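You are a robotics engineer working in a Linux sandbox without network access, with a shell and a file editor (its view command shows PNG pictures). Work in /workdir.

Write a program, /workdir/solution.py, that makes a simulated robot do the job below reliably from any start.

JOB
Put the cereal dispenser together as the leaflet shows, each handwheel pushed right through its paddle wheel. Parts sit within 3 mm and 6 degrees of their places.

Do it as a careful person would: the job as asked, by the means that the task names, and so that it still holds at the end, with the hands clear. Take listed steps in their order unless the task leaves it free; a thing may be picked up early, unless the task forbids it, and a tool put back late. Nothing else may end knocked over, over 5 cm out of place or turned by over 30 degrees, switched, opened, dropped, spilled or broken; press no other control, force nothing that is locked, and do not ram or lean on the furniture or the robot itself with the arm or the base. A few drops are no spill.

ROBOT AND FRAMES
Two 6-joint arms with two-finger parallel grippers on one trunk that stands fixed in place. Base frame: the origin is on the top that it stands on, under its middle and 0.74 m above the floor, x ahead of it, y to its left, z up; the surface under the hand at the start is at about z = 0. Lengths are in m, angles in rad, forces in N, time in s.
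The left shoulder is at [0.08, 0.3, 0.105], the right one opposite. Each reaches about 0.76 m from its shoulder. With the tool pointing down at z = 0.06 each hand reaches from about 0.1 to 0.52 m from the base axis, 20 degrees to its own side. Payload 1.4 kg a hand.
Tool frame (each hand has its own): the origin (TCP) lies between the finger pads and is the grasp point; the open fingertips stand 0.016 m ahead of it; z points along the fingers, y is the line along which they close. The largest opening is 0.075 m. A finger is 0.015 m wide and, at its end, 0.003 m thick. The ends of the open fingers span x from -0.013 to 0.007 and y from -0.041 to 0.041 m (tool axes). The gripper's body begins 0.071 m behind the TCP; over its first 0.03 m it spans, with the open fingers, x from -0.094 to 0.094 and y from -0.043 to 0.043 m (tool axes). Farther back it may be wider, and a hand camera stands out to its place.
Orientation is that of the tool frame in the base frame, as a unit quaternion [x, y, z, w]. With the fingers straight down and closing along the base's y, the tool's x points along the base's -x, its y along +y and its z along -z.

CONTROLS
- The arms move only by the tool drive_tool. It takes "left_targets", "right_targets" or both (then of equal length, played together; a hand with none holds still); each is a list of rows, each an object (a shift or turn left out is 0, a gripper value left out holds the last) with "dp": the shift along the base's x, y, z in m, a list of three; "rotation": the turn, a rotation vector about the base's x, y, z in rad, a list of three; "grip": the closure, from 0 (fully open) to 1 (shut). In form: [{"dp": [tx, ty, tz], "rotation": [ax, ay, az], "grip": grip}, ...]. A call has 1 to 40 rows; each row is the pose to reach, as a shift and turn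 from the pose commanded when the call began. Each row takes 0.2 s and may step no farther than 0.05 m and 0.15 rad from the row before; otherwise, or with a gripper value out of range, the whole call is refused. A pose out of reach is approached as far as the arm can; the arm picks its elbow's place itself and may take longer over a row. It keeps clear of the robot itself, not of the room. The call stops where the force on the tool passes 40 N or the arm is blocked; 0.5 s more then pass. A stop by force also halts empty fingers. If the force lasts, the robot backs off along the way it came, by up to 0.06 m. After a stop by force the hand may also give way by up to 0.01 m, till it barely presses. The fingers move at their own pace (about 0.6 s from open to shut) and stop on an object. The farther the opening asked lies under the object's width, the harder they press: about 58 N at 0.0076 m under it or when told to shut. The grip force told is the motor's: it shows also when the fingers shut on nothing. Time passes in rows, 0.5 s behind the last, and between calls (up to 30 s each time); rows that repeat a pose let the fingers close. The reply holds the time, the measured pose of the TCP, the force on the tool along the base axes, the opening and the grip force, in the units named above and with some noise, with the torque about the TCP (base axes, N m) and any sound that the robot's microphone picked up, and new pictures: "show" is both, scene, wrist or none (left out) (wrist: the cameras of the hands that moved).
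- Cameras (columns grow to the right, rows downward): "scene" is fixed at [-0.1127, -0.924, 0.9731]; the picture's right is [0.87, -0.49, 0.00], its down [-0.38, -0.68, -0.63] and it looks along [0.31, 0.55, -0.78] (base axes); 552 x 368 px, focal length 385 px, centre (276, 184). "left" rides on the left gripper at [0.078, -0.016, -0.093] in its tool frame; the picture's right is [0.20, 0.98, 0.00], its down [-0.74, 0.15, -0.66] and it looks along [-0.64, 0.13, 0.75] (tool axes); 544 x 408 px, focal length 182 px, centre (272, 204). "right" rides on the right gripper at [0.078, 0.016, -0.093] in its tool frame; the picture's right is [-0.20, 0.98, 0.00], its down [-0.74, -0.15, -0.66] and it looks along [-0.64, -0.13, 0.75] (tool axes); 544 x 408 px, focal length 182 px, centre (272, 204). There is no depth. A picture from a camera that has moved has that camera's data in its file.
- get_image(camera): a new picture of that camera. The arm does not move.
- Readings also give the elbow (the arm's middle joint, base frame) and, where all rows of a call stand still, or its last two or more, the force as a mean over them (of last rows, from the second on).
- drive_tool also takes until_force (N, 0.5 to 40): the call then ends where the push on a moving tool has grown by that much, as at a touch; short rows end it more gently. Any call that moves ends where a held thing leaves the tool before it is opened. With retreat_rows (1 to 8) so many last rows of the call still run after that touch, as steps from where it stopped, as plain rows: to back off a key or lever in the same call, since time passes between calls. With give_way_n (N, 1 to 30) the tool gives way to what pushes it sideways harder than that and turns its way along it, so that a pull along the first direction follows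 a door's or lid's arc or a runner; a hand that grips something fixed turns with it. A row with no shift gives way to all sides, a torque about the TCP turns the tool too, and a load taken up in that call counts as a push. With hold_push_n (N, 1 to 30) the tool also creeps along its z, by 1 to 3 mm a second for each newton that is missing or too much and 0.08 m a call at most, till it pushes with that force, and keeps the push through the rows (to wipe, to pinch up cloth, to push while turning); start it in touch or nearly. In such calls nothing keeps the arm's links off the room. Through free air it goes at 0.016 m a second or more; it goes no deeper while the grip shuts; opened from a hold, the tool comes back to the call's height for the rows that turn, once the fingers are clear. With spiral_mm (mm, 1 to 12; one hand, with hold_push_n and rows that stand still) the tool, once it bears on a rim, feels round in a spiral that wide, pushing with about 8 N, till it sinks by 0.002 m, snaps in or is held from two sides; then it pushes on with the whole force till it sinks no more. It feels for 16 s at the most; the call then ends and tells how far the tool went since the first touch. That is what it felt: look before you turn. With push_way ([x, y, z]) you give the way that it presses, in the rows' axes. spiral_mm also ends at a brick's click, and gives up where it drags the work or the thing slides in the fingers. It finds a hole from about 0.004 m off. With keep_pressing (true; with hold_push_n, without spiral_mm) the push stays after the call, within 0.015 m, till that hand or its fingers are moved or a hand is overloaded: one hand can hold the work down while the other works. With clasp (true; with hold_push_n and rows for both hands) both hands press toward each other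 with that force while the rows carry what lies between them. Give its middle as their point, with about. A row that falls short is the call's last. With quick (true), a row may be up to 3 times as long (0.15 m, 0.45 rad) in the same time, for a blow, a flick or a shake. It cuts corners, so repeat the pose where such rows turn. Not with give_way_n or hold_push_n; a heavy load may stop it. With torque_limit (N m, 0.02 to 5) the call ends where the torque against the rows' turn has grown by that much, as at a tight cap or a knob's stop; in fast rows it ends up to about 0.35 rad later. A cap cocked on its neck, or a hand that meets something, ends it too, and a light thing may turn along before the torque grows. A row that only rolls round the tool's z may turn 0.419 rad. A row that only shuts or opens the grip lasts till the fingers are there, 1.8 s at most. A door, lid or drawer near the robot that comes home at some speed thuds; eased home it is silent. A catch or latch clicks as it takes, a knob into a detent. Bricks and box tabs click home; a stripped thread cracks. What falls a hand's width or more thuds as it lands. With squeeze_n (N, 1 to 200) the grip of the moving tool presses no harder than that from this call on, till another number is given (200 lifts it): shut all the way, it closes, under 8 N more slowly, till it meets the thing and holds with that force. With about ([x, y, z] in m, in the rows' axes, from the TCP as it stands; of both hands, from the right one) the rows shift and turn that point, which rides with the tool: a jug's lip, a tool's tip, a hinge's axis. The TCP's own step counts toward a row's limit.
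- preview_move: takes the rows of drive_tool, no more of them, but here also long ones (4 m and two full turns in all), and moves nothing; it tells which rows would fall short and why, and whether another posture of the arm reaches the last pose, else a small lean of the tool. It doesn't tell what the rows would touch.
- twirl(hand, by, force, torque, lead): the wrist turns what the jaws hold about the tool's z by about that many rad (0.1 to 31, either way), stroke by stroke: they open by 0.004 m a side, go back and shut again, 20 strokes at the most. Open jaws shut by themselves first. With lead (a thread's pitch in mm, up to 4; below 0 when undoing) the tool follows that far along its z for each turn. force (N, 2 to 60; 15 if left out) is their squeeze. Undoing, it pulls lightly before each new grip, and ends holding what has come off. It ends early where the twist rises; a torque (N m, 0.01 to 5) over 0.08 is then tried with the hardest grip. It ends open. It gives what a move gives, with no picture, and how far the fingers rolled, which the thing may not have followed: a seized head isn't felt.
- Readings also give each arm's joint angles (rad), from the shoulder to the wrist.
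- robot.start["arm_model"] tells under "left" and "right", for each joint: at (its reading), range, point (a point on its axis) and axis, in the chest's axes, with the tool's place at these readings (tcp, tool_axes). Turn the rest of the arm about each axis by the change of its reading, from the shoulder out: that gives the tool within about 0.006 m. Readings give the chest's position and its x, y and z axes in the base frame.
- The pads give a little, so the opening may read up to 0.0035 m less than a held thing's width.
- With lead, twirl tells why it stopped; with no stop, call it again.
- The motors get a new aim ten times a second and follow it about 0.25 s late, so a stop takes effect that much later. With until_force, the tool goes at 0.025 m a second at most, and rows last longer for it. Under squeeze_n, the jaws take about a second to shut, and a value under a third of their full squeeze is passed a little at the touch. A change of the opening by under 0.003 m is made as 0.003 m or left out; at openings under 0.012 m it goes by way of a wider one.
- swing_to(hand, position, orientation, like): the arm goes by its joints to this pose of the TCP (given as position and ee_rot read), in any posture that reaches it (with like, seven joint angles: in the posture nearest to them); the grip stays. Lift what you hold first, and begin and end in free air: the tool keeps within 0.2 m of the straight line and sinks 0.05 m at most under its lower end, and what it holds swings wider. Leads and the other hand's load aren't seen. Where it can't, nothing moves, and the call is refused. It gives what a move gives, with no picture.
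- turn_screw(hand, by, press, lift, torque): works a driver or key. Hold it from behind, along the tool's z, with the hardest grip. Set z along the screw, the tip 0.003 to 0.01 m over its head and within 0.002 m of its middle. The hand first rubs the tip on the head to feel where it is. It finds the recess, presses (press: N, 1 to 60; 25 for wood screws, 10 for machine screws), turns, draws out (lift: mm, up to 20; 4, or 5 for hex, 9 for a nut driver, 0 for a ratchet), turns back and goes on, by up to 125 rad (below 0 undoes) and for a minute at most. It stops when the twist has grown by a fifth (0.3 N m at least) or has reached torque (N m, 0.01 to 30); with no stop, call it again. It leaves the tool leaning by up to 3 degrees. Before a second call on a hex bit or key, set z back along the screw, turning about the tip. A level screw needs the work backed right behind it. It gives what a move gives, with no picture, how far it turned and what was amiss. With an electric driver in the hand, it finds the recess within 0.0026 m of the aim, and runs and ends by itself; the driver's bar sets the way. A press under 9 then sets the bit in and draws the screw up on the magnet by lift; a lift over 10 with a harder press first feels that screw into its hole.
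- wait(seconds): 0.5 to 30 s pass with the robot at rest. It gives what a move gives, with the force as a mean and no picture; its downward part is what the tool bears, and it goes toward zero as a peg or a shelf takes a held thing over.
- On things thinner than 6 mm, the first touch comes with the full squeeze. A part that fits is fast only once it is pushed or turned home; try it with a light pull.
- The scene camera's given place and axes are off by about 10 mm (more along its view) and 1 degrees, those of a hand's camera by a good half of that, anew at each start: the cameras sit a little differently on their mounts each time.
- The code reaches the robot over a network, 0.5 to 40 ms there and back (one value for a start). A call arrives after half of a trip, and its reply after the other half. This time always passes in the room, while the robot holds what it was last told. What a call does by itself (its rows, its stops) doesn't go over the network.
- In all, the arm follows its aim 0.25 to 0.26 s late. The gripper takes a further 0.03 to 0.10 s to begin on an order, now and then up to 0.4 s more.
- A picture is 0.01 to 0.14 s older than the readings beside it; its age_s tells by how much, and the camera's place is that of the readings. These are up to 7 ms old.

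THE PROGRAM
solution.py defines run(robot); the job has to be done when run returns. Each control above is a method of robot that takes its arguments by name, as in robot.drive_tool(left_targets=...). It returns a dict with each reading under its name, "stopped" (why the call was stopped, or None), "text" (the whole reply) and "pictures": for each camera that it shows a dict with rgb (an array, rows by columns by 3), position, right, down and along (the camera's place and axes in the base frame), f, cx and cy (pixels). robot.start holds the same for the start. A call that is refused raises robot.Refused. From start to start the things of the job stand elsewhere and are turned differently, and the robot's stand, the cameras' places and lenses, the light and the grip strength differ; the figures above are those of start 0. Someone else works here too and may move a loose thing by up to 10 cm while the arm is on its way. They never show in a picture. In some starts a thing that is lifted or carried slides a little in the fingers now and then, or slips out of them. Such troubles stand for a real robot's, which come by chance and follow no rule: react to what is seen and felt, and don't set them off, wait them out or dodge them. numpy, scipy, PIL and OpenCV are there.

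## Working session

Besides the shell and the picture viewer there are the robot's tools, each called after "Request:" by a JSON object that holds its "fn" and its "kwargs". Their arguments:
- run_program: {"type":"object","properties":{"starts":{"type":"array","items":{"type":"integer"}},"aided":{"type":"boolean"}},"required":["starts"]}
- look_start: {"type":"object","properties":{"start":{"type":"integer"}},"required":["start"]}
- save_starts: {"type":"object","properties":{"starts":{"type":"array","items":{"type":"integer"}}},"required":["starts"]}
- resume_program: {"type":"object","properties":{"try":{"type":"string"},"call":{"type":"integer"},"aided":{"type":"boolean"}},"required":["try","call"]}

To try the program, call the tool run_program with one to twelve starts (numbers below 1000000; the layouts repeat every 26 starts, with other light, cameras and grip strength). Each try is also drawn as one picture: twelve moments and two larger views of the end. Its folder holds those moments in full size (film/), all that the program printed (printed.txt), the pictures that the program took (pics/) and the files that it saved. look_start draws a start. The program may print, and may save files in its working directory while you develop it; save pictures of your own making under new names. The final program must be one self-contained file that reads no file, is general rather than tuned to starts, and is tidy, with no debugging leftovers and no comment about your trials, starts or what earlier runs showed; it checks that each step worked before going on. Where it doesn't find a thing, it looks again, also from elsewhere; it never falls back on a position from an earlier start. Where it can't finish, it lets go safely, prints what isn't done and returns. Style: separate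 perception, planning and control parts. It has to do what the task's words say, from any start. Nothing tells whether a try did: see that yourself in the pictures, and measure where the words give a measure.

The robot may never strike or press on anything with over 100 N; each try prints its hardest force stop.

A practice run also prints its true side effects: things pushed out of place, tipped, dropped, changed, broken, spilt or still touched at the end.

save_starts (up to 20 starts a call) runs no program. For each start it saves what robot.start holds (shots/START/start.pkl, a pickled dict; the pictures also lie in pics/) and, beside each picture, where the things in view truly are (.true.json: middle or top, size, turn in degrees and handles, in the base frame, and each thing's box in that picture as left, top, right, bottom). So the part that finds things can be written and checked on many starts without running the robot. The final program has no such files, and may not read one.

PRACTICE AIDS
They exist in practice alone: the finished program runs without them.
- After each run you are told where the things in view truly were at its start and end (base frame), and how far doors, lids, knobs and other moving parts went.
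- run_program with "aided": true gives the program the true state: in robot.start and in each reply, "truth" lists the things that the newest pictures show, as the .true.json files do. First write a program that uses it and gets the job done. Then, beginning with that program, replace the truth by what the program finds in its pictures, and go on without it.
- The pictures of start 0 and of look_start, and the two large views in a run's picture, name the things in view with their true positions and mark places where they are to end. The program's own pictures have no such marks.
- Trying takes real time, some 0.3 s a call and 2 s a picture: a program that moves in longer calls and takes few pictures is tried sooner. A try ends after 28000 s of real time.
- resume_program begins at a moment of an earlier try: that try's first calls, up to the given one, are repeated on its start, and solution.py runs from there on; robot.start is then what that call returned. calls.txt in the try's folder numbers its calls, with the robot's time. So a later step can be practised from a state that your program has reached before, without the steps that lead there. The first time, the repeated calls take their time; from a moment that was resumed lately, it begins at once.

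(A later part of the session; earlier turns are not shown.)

View /workdir/view/a.png

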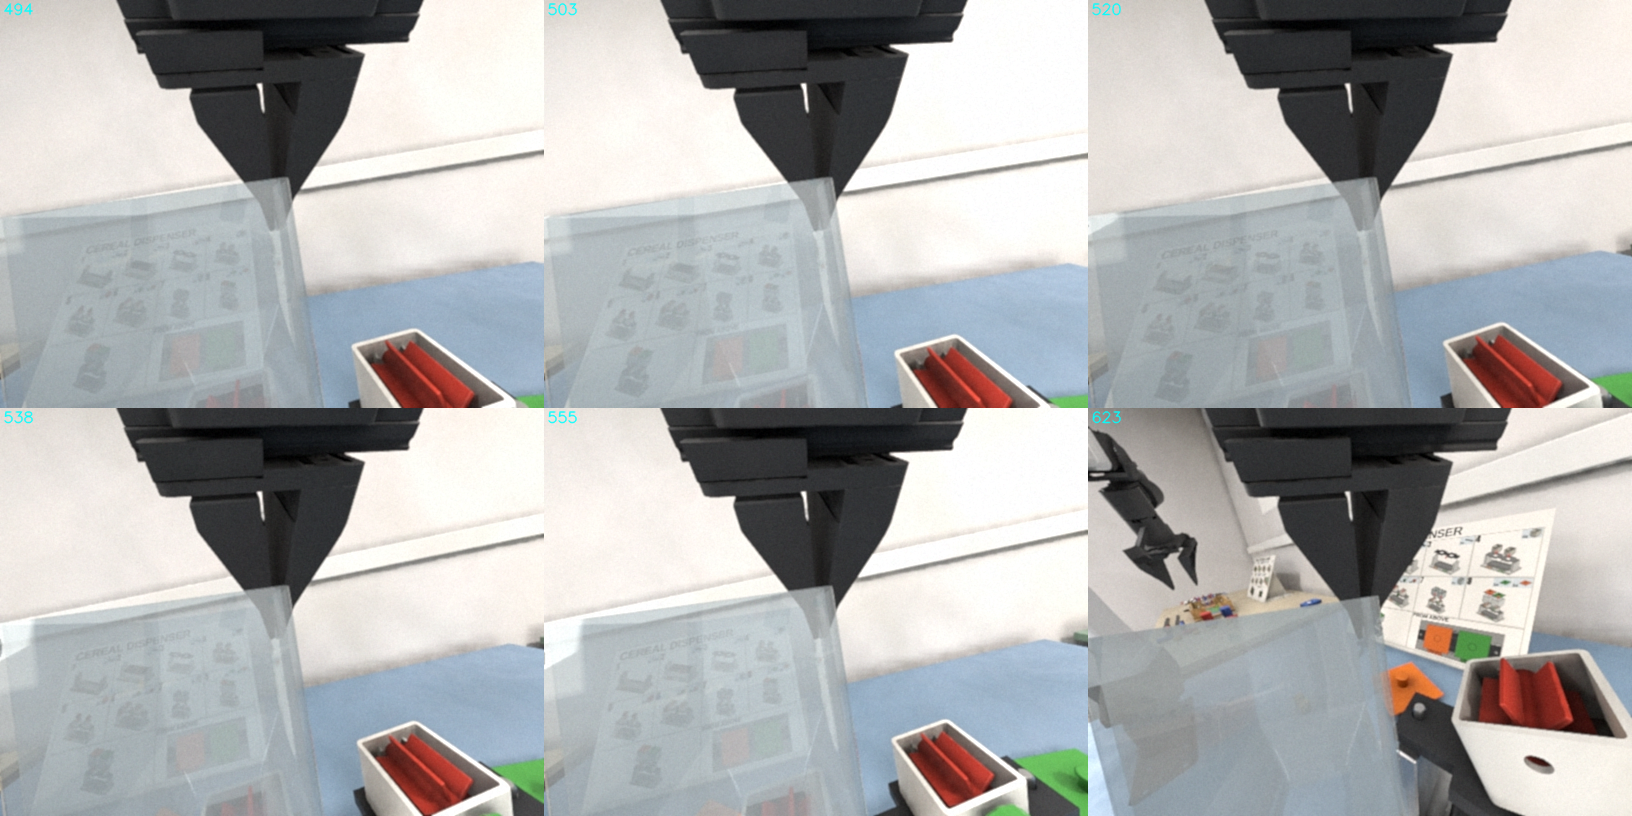

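```bash
cd /workdir; grep -E "^(49[4-9]|50[0-3]) " runs/102_start465/log.txt | cut -c1-200; cat src/g_sight.py; cat src/f_world.py
```

```text
494  1092  look right  !pawh 0.13/217 ho 0.58/146
494  1092    misfit@2 0.7 0.6 [-0.2  0.1  0.4 -0.   0.6  0.8]
494  1092 AB 1 4.0 1.9 -1.5 2 0.6 2.5 0.1
494  1092    misfit@0 0.7 2.6 [-0.2  0.1  2.4 -0.   0.6  0.8]
495  1094   glide err [-0.  -1.2 -0.3] [ 0.1 -0.1 -0.4] F [-2.0, -1.2, -5.9]
496  1097   glide err [-0.8  1.1 -0.6] [0.3 0.2 0.7] F [0.4, -2.5, -5.0]
496  1097    misfit@10 3.0 -0.2 [-1.8 -1.6 -0.3 -0.2  0.3  0.7]
497  1100   glide err [-0.4  0.1 -0.1] [-0.1 -0.1 -0.1] F [0.4, -1.9, -5.3]
497  1100    misfit@10 0.3 -0.2 [ 0.  -0.2 -0.2  0.1 -0.1 -0.1]
498  1100  look right  !pawh 0.13/186 ho 0.60/151
498  1100    misfit@10 1.4 -7.0 [ 0.2 -1.2 -7.2 -0.5 -0.3  0.2]
499  1103   glide err [-0.   0.2 -0.6] [-0.  -0.   0.2] F [-0.5, -0.3, -2.2]
499  1103    misfit@10 0.4 -0.6 [-0.2 -0.2 -0.6  0.  -0.   0.2]
500  1103  look right  !pawh 0.12/159 ho 0.58/152
500  1103    misfit@10 0.8 -1.3 [ 0.5  0.5 -1.5  0.5 -0.2  0.2]
501  1106   glide err [-0.1 -1.   2. ] [-0.3  0.  -0.4] F [-1.0, 1.4, -0.9]
501  1106    misfit@2 3.4 1.8 [ 2.7  1.7  1.8 -0.  -0.3 -0.4]
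502  1109   circle 11 F [0.9, -1.2, -3.9]
502  1109    misfit@2 2.7 0.5 [ 0.5 -2.4  0.5 -0.2  0.1  0.4]
503  1109  look right  !pawh 0.14/192 ho 0.58/151
503  1109    misfit@2 2.2 1.2 [ 0.7 -1.7  1.1 -0.  -0.1  0.5]
503  1109 AB 2 4.0 -0.3 -1.0 10 1.2 1.8 0.5
503  1109    misfit@0 2.2 3.2 [ 0.7 -1.7  3.1 -0.  -0.1  0.5]


# ======================================================================================
# Perception: following and finding the parts in a picture
# ======================================================================================

FIT_FLOOR, FINGER_FLOOR = spread(0.2, 0.12), spread(0.5, 1.0)
STRAYS = {"held": [spread((3, 0.4, 3), (0.7, 5, 0.7)), spread((7, 1, 7), (2.5, 14, 2.5))],
          "lying": [spread((3, 3, 0.3), (0.3, 0.3, 3)), spread((10, 10, 0.3), (0.3, 0.3, 10))],
          "seated": [spread(2, 3), spread(6, 8)]}
ENOUGH_SUPPORT = {"haze": 0.3, "steel": 0.33}
PROP = 0.012


def convincing(fit, strictness=1.0):
    enough = ENOUGH_SUPPORT.get(fit.shape.colour, 0.33) * strictness
    return fit.size >= 14 and fit.support >= enough and not fit.unproven.any()


class Sight:
    """One picture, from the scene camera or a hand's."""

    def __init__(self, world, name, picture):
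        self.world, self.name, self.view, self.camera = world, name, View(picture, world.casts[name]), world.cameras[name]
        self.tool = world.tools.get(name)
        self.fits = {}

    def seen(self, pose):
        return inverse(self.camera.pose()) @ pose

    def calibrate_mount(self):
        """Learns from the fingers' outline how the camera sits on its gripper; it is least sure along its view."""
        believed, fingers = self.camera.local, finger_shape(self.name, self.tool.opening)
        held = [Screen(part.kind.shape, self.seen(part.pose())) for part in self.world.known() if part.parent is self.tool]
        deviation = np.sqrt(np.diag(self.world.belief.covariance)[self.camera.slots][2])
        tries = []
        for depth in (0, -1.8, 1.8) if deviation > 3 * MM else (0,):
            self.camera.local = believed @ frame(depth * deviation * UP)
            twists = self.tool.twists() - adjoint(self.camera.local) @ self.camera.twists()
            doubt = self.world.belief.doubt(twists, FINGER_FLOOR)
            tries.append((Fit(self.view, fingers, inverse(self.camera.local), doubt, held), self.camera.local, twists))
        fit, local, twists = max(tries, key=lambda entry: entry[0].evidence)
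        self.camera.local = local if convincing(fit, 1.3) else believed
        if convincing(fit, 1.3):
            self.world.belief.learn(twists, fit, FINGER_FLOOR)
        return fit

    def mask_robot(self, cell=4):
        view, balls = self.view, []
        for hand, tool in self.world.tools.items():
            centres, radii = arm_balls(hand, tool.joints(), tool.opening)
            balls += list(np.c_[centres, radii + 9 * MM][-len(LINK_RADII) if hand == self.name else 0:])
            balls += [np.r_[arm_chain(hand, tool.joints())[0][1], 0.075], np.r_[arm_root(hand) - 0.06 * UP, 0.055]]
        centres, radii = carry(self.seen(at()), np.array(balls)[:, :3]), np.array(balls)[:, 3]
        rays = unit(view.rays(np.mgrid[0:view.size[0]:cell, 0:view.size[1]:cell].T + cell / 2)).astype(np.float32)
        along = rays @ centres.T.astype(np.float32)
        touched = (along > 0) & (along ** 2 > norm(centres) ** 2 - radii ** 2) & (norm(centres) > 1.05 * radii)
        depths = np.where(touched, along * rays[..., 2:], 9.0).min(-1).astype(np.float32)
        depths = cv2.resize(depths, view.size, interpolation=cv2.INTER_NEAREST)
        if self.tool:
            gripper = np.zeros(depths.shape, np.uint8)
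            view.paint(gripper, carry(inverse(self.camera.local), finger_shape(self.name, self.tool.opening).triangles), 1)
            depths[cv2.dilate(gripper, np.ones((3, 3), np.uint8)) > 0] = 0
        view.cover_with(depths)

    def in_view(self, part):
        """Roughly how many pixels across the part looks, or 0 if it is out of the picture."""
        middle = carry(self.seen(part.pose()), part.kind.middle)
        slack = np.arcsin(min(part.kind.radius / norm(middle), 1))
        inside = np.all(np.arctan2(np.abs(middle[:2]), middle[2]) < np.arctan(self.view.size / 2 / self.view.f) + slack)
        return 2 * self.view.f * slack * inside

    def screens(self, part):
        mine = carry(self.seen(part.pose()), part.kind.middle)
        found = []
        for other in self.world.known():
            pose = self.seen(other.pose())
            middle = carry(pose, other.kind.middle)
            gap = norm(unit(middle) - unit(mine)) - other.kind.radius / norm(middle) - part.kind.radius / norm(mine)
            if other is not part and gap < 0.1 and not (part.kind.shape.clear and other.kind is part.kind and other.parent is None):
                found.append(Screen(other.kind.shape, pose))
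        return found

    def errors(self, part):
        """The twist of a part against the camera for each of the belief's errors."""
        return part.twists() - adjoint(inverse(self.seen(part.pose()))) @ self.camera.twists()

    def fit(self, part, stray=np.zeros(6), aligned=False):
        doubt = self.world.belief.doubt(self.errors(part), FIT_FLOOR) + part.looseness(stray)
        fit = Fit(self.view, part.kind.shape, self.seen(part.pose()), doubt, self.screens(part), aligned)
        fit.unproven &= not part.seated()
        return fit

    def learn(self, part, fit):
        self.world.belief.learn(self.errors(part), fit, FIT_FLOOR)
        self.fits[part] = fit
        part.credit += fit.evidence
        if self.tool:
            part.misses, part.sightings = 0, part.sightings + 1
        if part.name == "chute" and not part.seated():
            self.check_holes(part)

    def check_holes(self, chute):
        """A chute looks alike from all four sides but for the holes in two walls, which break their even shading."""
        pose = self.seen(chute.pose())
        screens = [Screen(chute.kind.shape, pose)] + self.screens(chute)
        x, z = np.mgrid[-14:15:2, -10:11:2].reshape(2, -1)
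        core, smooth = np.hypot(x, z) < 5, np.c_[x ** 0, x, z, x * x, x * z, z * z]
        for k, turn in enumerate(turns(rot_z, 4)):
            for face, rough, weight in ((29.1, 0.06, 1.0), (25.8, 0.13, 0.4)):
                spots = carry(pose @ turn, np.c_[x, np.full(len(x), face), HOLE_Z + z] * MM)
                shown, pixels = self.view.shows(spots), self.view.pixels(spots)
                for screen in screens:
                    shown[shown] = ~screen.hides(spots[shown])
                sharpness = np.linalg.svd(np.linalg.lstsq(smooth[:, :3], pixels, rcond=None)[0][1:])[1][1]
                if shown[core].all() and shown.mean() > 0.7 and sharpness > 0.22:
                    shades = self.view.sample(self.view.logs, pixels)
                    uneven = norm(shades - smooth @ np.linalg.lstsq(smooth[shown], shades[shown], rcond=None)[0])[core]
                    vote = 2 * ramp(np.log(np.sqrt(np.mean(uneven ** 2)) / rough + 1e-6), -0.6, 0.6) - 1
                    chute.holes_seen += (-1) ** k * vote * weight * min(sharpness / 0.6, 1)
        if chute.holes_seen < 0:
            chute.turn_axes(ACROSS)
            chute.holes_seen *= -1

    def strays(self, part, fit):
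        """Ways in which a part may have moved: its pose against its parent, the doubt of that, and how unlikely it is."""
        here, (near, far) = part.local, STRAYS["held" if part.held() else "seated" if part.parent else "lying"]
        found = [(here, near, 1), (here, far, 2)] + [(part.home, 0.4 * near, 1)] * part.seated()
        if part.fallen and part.parent is None:
            footing = part.kind.level(here) @ inverse(part.kind.nearest_lie(here))
            found += [(footing @ lie, 2 * far, 2) for lie in part.kind.lies if (footing @ lie)[2, :3] @ here[2, :3] < 0.7]
        if part.held():
            down = unit(-part.parent.pose()[2, :3] * [1, 0, 1])
            found += [(shifted(here, down * slide * MM), 0.4 * near, 1) for slide in (4, 8)]
        if part.held() and not convincing(fit):
            found += [(turned(rot_y(angle * DEG)) @ here, far, 3) for angle in (-50, -25, 25, 50)]
        if fit.support > 0.2 and (part.held() or not part.kind.shape.clear):
            slides = [here @ frame(axis * slide * MM) for axis in np.eye(3)[fit.unproven] for slide in range(-96, 97, 12)]
            fixed = 1 if part.held() else 2
            found += [(pose, near, 2) for pose in slides if abs(pose[fixed, 3] - here[fixed, 3]) < 0.3 * apart(pose, here)]
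        return found

    def track_stray(self, part, fit):
        """Takes the part to have moved if that suits the picture clearly better, along the unproven axes if there are any."""
        merit = (lambda tried: tried.proofs[fit.unproven].min()) if fit.unproven.any() else lambda tried: tried.evidence
        here = part.local
        best, least = (here, np.zeros(6)), max(merit(fit), 0)
        for part.local, stray, unlikely in self.strays(part, fit):
            if part.parent is None and apart(part.local, here) > 0.02 and not self.world.has_room(part):
                continue
            moved = self.fit(part, stray)
            same_size = min(fit.size / max(moved.size, 1), 1) if convincing(fit, 1.15) else 1
            weighed = (same_size * merit(moved) - 1 - 2 * unlikely) / (1 + 0.12 * unlikely)
            if convincing(moved, 1.15) and moved.size > (80 if part.kind.shape.clear else 30) and weighed > least:
                best, least = (part.local, stray), weighed
        part.local = best[0]
        part.loosen(best[1])
        return self.fit(part) if best[1].any() else fit

    def follow(self, part, watched):
        """Corrects the belief by where the part shows. A watched one, or a loose one that fits badly, may have moved."""
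        fit = self.fit(part)
        plain, poor = fit.size > 40 and fit.contour.share_seen > 0.45, not convincing(fit, 1.15)
        if part.seated():
            doubted = watched and (part.suspect or not self.world.bears(part)) and (poor or not part.kind.shape.clear)
        else:
            doubted = watched or plain and poor
        if doubted:
            fit = self.track_stray(part, fit)
        if self.tool:
            part.belied = fit.size > 40 and not convincing(fit, 0.7)
        bound_there = part.seated() and fit.size > 150 if part.kind.shape.clear else part.held()
        if convincing(fit, 0.88 if bound_there else 1.0):
            self.learn(part, fit)
        elif plain:
            part.misses += 1
            part.credit -= 0.2 * fit.size
        return fit

    def unexplained(self, colour, part):
        """The pixels of this colour that belong to neither the robot nor another known part."""
        taken = (self.view.cover < 0.25).astype(np.uint8)
        for other in self.world.known():
            if other is not part and other in self.fits and (other.kind is part.kind or not other.kind.shape.clear):
                self.view.paint(taken, carry(self.seen(other.pose()), other.kind.shape.triangles), 1)
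        taken = cv2.dilate(taken, np.ones((5, 5), np.uint8))
        return (self.view.colours[colour] > 0.5) & (taken == 0) & (self.view.cover > 8)

    def on_table(self, pixels, height):
        pose = self.camera.pose()
        rays = self.view.rays(pixels) @ pose[:3, :3].T
        return pose[:3, 3] + rays * ((height - pose[2, 3]) / np.minimum(rays[..., 2:], -1e-3))

    def seeds(self, part, colour, height):
        """Places at that height over the table where a patch of the colour shows."""
        mask = self.unexplained(colour, part)
        spots = self.on_table(np.c_[columns, rows], height)[:, :2]
        mask[rows, columns] = open_table(spots)
        scale = lambda spot: self.view.f / carry(self.seen(at()), spot)[..., 2].clip(0.05)
        if colour == "haze":
            grid = np.mgrid[0.08:0.57:0.045, -0.8:0.35:0.045, height:1:9].reshape(3, -1).T
            grid = grid[self.view.shows(carry(self.seen(at()), grid)) & (scale(grid) > 270) & open_table(grid[:, :2])]
            pixels = self.view.pixels(carry(self.seen(at()), grid))
            if not len(grid):
                return []
            filled = self.view.sample(cv2.blur(mask.astype(np.float32), (21, 21)), pixels)
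            return [grid[k] for k in np.argsort(-filled)[:24] if filled[k] > 0.25]
        _, _, stats, centres = cv2.connectedComponentsWithStats(mask.astype(np.uint8))
        spots = self.on_table(centres[1:], height)
        areas = stats[1:, cv2.CC_STAT_AREA] / scale(spots) ** 2
        fitting = (areas > 1e-4) & (areas < 6 * part.kind.radius ** 2) & (stats[1:, cv2.CC_STAT_AREA] > 15)
        return [spots[k] for k in np.argsort(-areas) if fitting[k]][:6]

    def guesses(self, part, lies):
        """Poses in which the part might lie by the patches of its colour, the likeliest first."""
        kind, ranked = part.kind, []
        step = np.clip(0.012 / kind.radius, 6 * DEG, 20 * DEG)
        for lie in lies:
            for colour, mark in kind.marks:
                mark = carry(lie, mark)
                for seed in self.seeds(part, colour, mark[2]):
                    distance = carry(self.seen(at()), seed)[2]
                    shifts = shift_grid(np.clip(self.view.f * min(0.5 * kind.radius, 0.03) / distance, 5, 40), 9)
                    best = (0.0, None)
                    for yaw in kind.headings(lie, step):
                        pose = frame(seed - rot_z(yaw) @ mark, rot_z(yaw)) @ lie
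                        contour = Contour(self.view, kind.shape, self.seen(pose), [], 50)
                        if contour.share_seen > 0.3 and len(contour.points) > 10:
                            scores = contour.likeness(shifts) / np.sqrt(contour.length.sum())
                            if scores.max() > best[0]:
                                pixel = self.view.pixels(carry(self.seen(at()), seed)) + shifts[scores.argmax()]
< truncated lines 256-309 >
...creen(part.kind.shape, pose) for part, pose in poses.items()}
        return np.array([Contour(self.views[hand], part.kind.shape, poses[part],
                                 [screens[other] for other in screens if other is not part], 40).length.sum() for part in parts])

    def look(self, camera, watched=()):
        return self.study(camera, self.robot.get_image(camera=camera)["pictures"][camera], watched)

    def study(self, camera, picture, watched=()):
        sight = Sight(self.world, camera, picture)
        if sight.tool:
            sight.calibrate_mount()
        sight.mask_robot()
        self.views[camera] = sight.view
        faint = lambda part: part.kind.shape.colour in ENOUGH_SUPPORT
        for part in sorted(self.world.known(), key=lambda part: (part in watched, faint(part), -sight.in_view(part))):
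            if sight.in_view(part) > 15 and (sight.tool or not part.kind.shape.clear):
                sight.follow(part, part in watched)
        absent = set()
        for part in sorted(self.world.parts, key=lambda part: (faint(part), not part.known)):
            if any(other.parent is part for other in sight.fits):
                part.misses = 0
            astray = part.known and part.misses and part.parent is None and part not in sight.fits
            if (astray or not part.known) and (sight.tool or not part.kind.shape.clear):
                if part.kind in absent or not sight.find(part):
                    absent.add(part.kind)
                    if part.known and part.misses > 1 and sight.tool:
                        self.world.forget(part)
        self.world.drop_phantoms()
        return sight


# ======================================================================================
# Perception: what is believed about the arms, the cameras and the parts (a Kalman filter)
# ======================================================================================

class Belief:
    """The joint covariance of the errors of everything that is estimated."""

    def __init__(self):
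        self.covariance, self.members = np.zeros((0, 0)), []

    def enrol(self, member, deviations):
        start = len(self.covariance)
        self.covariance = np.pad(self.covariance, (0, len(deviations)))
        self.members.append(member)
        slots = slice(start, len(self.covariance))
        self.covariance[slots, slots] = np.diag(deviations ** 2)
        return slots

    def change(self, slots, mapping, added):
        self.covariance[slots] = mapping @ self.covariance[slots]
        self.covariance[:, slots] = self.covariance[:, slots] @ mapping.T
        self.covariance[slots, slots] += added

    def doubt(self, twists, floor):
        return twists @ self.covariance @ twists.T + np.diag(floor ** 2)

    def learn(self, twists, fit, floor):
        weights, pull = fit.likelihood()
        gain = self.covariance @ twists.T @ np.linalg.inv(np.eye(6) + weights @ self.doubt(twists, floor))
        self.covariance -= gain @ weights @ twists @ self.covariance
        self.covariance = (self.covariance + self.covariance.T) / 2
        change = gain @ pull
        for member in self.members:
            member.correct(change[member.slots])


class Node:
    """A pose that is estimated relative to its parent, or to the robot's base if it has none."""

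    def __init__(self, belief, parent, local, deviations):
        self.belief, self.parent, self.local = belief, parent, local
        self.slots = belief.enrol(self, deviations)

    def pose(self):
        return self.local if self.parent is None else self.parent.pose() @ self.local

    def twists(self):
        """The twist of this pose, in its own axes, for each of the belief's errors."""
        if self.parent is None:
            out = np.zeros((6, len(self.belief.covariance)))
        else:
            out = adjoint(inverse(self.local)) @ self.parent.twists()
        out[:, self.slots] += np.eye(6)
        return out

    def correct(self, change):
        self.local = nudged(self.local, change)

    def looseness(self, deviations):
        """The covariance of a doubt given in the parent's axes; what a tool holds turns about the fingers."""
        back = inverse(self.local)
        root = adjoint(back if isinstance(self.parent, Tool) else turned(back[:3, :3])) * deviations
        return root @ root.T

    def loosen(self, deviations, kept=1.0):
        self.belief.change(self.slots, kept * np.eye(6), self.looseness(deviations))

    def put(self, parent, local, deviations):
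        self.parent, self.local = parent, local
        self.loosen(deviations, kept=0.0)


class Tool:
    """Where a tool truly is: its joints read wrong by a fixed part and by one that changes with posture."""

    FIXED = np.array([1.5, 1.5, 1.5, 1.8, 1.8, 2.5]) * DEG
    CHANGING = np.array([0.2, 0.3, 0.3, 0.35, 0.35, 0.35]) * DEG

    def __init__(self, belief, hand, q, opening):
        self.belief, self.hand, self.q, self.opening = belief, hand, q, opening
        self.errors = np.zeros(12)
        self.slots = belief.enrol(self, np.r_[self.FIXED, self.CHANGING])

    def misreading(self):
        return self.errors[:6] + self.errors[6:]

    def joints(self):
        return self.q + self.misreading()

    def pose(self):
        return tool_pose(self.hand, self.joints())

    def spare(self, q):
        """The joints' room in a true posture; their stops go by the readings."""
        return joint_room(q - self.misreading())

    def twists(self):
        out = np.zeros((6, len(self.belief.covariance)))
        out[:, self.slots] = np.tile(jacobian(self.hand, self.joints(), self.pose()), 2)
        return out

    def correct(self, change):
        self.errors += change

    def moved(self, q, opening):
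        kept = np.exp(-min(0.02, 4 * norm(q - self.q)) - norm(q - self.q) / 1.2)
        self.errors[6:] *= kept
        changing = slice(self.slots.start + 6, self.slots.stop)
        self.belief.change(changing, kept * np.eye(6), np.diag(self.CHANGING ** 2 * (1 - kept ** 2)))
        self.q, self.opening = q, opening


class Part(Node):
    """A part of the dispenser. Its parent is the tool that holds it or the part that it sits on."""

    def __init__(self, belief, name, kind):
        super().__init__(belief, None, at(), np.zeros(6))
        self.name, self.kind, self.known = name, kind, False
        self.misses = self.sightings = self.credit = self.holes_seen = self.times_moved = 0
        self.grasp = self.home = None
        self.fallen = self.belied = self.suspect = False

    def held(self):
        return isinstance(self.parent, Tool)

    def seated(self):
        return isinstance(self.parent, Part)

    def middle(self):
        return carry(self.pose(), self.kind.middle)

    def lay(self, pose, shift, turn, propped=False):
        """Believes the part to lie on the table, or propped up by something, within that many millimetres and degrees."""
        self.put(None, pose, spread((shift, shift, 7), (6, 6, turn)) if propped else spread((shift, shift, 0.3), (0.3, 0.3, turn)))
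        self.known, self.misses = True, 0

    def sit(self, support, home, play):
        """Believes the part to sit in its place on another one, which may have shifted a little as it went in."""
        self.put(support, home, play)
        self.home, self.known, self.misses = home, True, 0
        support.loosen(spread((1, 1, 0), (0, 0, 0.3)))

    def tip(self, edge):
        """Allows for a seated part having been pushed along its y, and tipped over an edge that runs along its x."""
        twist = adjoint(edge)[:, 3] * 2.5 * DEG
        self.loosen(spread((0.7, 1.5, 0), (0, 0, 0.7)))
        self.belief.change(self.slots, np.eye(6), np.outer(twist, twist))

    def settle(self):
        """Believes a seated part to stand upright again. Tells how far it was tipped."""
        error, level = offset(self.home, self.local), np.array([1.0, 1, 0, 0, 0, 1])
        self.local = nudged(self.home, level * error)
        self.belief.change(self.slots, np.diag(level), np.diag(spread(0.3, 0.2) ** 2))
        return norm(error[3:5])

    def unseat(self):
        """Believes the part to hang loosely where it is."""
        self.put(None, self.pose(), spread(2, 2))

    def relabel(self, pose, wanted):
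        """Takes that one of its alike orientations which brings the pose nearest to the wanted one."""
        self.turn_axes(self.kind.symmetries[np.argmin(angle_between(pose @ self.kind.symmetries, wanted))])

    def turn_axes(self, turn):
        self.local = self.local @ turn
        self.belief.change(self.slots, adjoint(inverse(turn)), 0.0)

    def overlaps(self, other):
        points = carry(inverse(other.pose()) @ self.pose(), self.kind.skin)
        low, high = other.kind.skin.min(0) + 4 * MM, other.kind.skin.max(0) - 4 * MM
        return np.mean(np.all((points > low - [0, 0, 0.01]) & (points < high), 1)) > 0.12


def joints_read(reply, hand):
    """The posture as the motors read it; the tool's pose tells it more steadily than the joints' angles."""
    return joints_for(hand, frame(reply[hand + "_position"], Rotation.from_quat(reply[hand + "_ee_rot"]).as_matrix()))


TABLE_LOW, TABLE_HIGH = np.array([-0.06, -0.92]), np.array([0.6, 0.41])
LEAFLET_X, LEAFLET_Y, SPARE_HOPPERS = 0.47, -0.25, 2


def open_table(spots, margin=0.0):
    """Whether places on the table are clear of the robot's trunk and, by the margin, of where the leaflet stands."""
    behind = (spots[..., 0] > LEAFLET_X - margin) & (spots[..., 1] > LEAFLET_Y)
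    return np.all((spots > TABLE_LOW) & (spots < TABLE_HIGH), -1) & (norm(spots) > 0.07) & ~behind


def colour_cast(view):
    """How the light and the camera tint a picture, as logarithms of red, green and blue; the blue table tells that."""
    pixels, place = np.mgrid[0:view.size[0]:4, 0:view.size[1]:4].reshape(2, -1).T, view.told_pose[:3, 3]
    rays, shades = view.rays(pixels) @ view.told_pose[:3, :3].T, view.logs[pixels[:, 1], pixels[:, 0]]
    spots = place - rays * place[2] / np.minimum(rays[:, 2:], -1e-3)
    shades = shades[open_table(spots[:, :2]) & (shades.mean(1) > 4.2)]
    if len(shades) < 50:
        return np.zeros(3)
    blue = shades[:, 2] - shades[:, 0]
    cast = np.median(shades[np.abs(blue - np.percentile(blue, 75)) < 0.06], 0) - [-TABLE_BLUE / 2, 0.02, TABLE_BLUE / 2]
    return cast - cast.mean()


class World:
    """Everything that is believed. At first it has room for more hoppers than there are, as they are easily mistaken."""

    def __init__(self, start):
        self.belief = Belief()
        self.tools = {hand: Tool(self.belief, hand, joints_read(start, hand), start[hand + "_finger_gap"]) for hand in SIDES}
        views = {name: View(start["pictures"][name]) for name in ("scene", *SIDES)}
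        self.casts = {name: colour_cast(view) for name, view in views.items()}
        self.cameras = {"scene": Node(self.belief, None, views["scene"].told_pose, spread((9, 9, 15), 1.0))}
        for hand, tool in self.tools.items():
            mount = inverse(tool.pose()) @ views[hand].told_pose
            self.cameras[hand] = Node(self.belief, tool, mount, spread((4.5, 4.5, 7), 0.55))
        chute, paddle, hopper = chute_kind(), paddle_kind(), hopper_kind()
        kinds = [("stand", stand_kind()), ("tray", tray_kind()), ("bridge", bridge_kind())]
        for colour in ("orange", "green"):
            kinds += [("chute", chute), ("paddle wheel", paddle), ("hopper", hopper),
                      (colour + " handwheel", handwheel_kind(colour)), (colour + " lid", lid_kind(colour))]
        self.parts = [Part(self.belief, name, kind) for name, kind in kinds + SPARE_HOPPERS * [("hopper", hopper)]]
        self.rests, self.setbacks, self.bare_spots, self.caution = [], [], [], 1.0

    def note(self, reply):
        for hand, tool in self.tools.items():
            tool.moved(joints_read(reply, hand), reply[hand + "_finger_gap"])

    def named(self, name):
        return [part for part in self.parts if part.name == name]

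    def known(self):
        return [part for part in self.parts if part.known]

    def held(self):
        return [part for part in self.parts if part.held()]

    def bears(self, part):
        return any(other.parent is part for other in self.parts)

    def has_room(self, part):
        """Whether a part on the table would be clear of the other parts where it is believed to lie."""
        others = [other for other in self.known() if other is not part and not other.held() and not other.misses]
        return not any(part.overlaps(other) or other.overlaps(part) for other in others)

    def lose(self, part):
        """Believes a part to have fallen from where it was, with all that it bore."""
        for other in self.parts:
            if other.parent is part:
                self.lose(other)
        part.put(None, part.pose(), spread(50, 30))
        part.known, part.fallen = False, True

    def hear_fall(self):
        """What has landed with a thud may have been one of the towers on the bridge, or may have struck one."""
        for part in self.named("chute") + self.named("hopper"):
            part.suspect |= part.seated()

    def forget(self, part):
        """Notes that a hand's camera has not found a part where it was believed to lie."""
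        part.known = False
        self.bare_spots.append((part.kind, part.pose()))

    def drop_phantoms(self):
        """A hopper cannot stand in the leaflet, and of two alike parts that seem to lie in one place one has yet to be found."""
        for part in self.named("hopper"):
            if part.known and part.parent is None and not open_table(part.middle()[:2], -0.015):
                self.forget(part)
        for pair in combinations([part for part in self.known() if part.parent is None], 2):
            if pair[0].kind is pair[1].kind and norm(pair[0].middle() - pair[1].middle()) < 0.6 * pair[0].kind.radius:
                min(pair, key=lambda part: part.credit).known = False

    def best_hoppers(self):
        """The two likeliest; one that seems to stand right at the leaflet may be no more than the lines printed on it."""
        merit = lambda part: part.credit * part.known * (1 if open_table(part.middle()[:2], 0.035) else 0.1)
        return sorted(self.named("hopper"), key=merit, reverse=True)[:2]

    def drop_spares(self):
        self.parts = [part for part in self.parts if part.name != "hopper" or part in self.best_hoppers()]

    def missing(self):
        """The parts whose places are not known for sure."""
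        parts = [part for part in self.parts if part.name != "hopper"] + self.best_hoppers()
        return [part for part in parts if not part.known or part.misses and part.parent is None or part.sightings < 1 + part.kind.shape.clear]

    def layout(self):
        return {part: part.pose() for part in self.known() if not part.held()}
```

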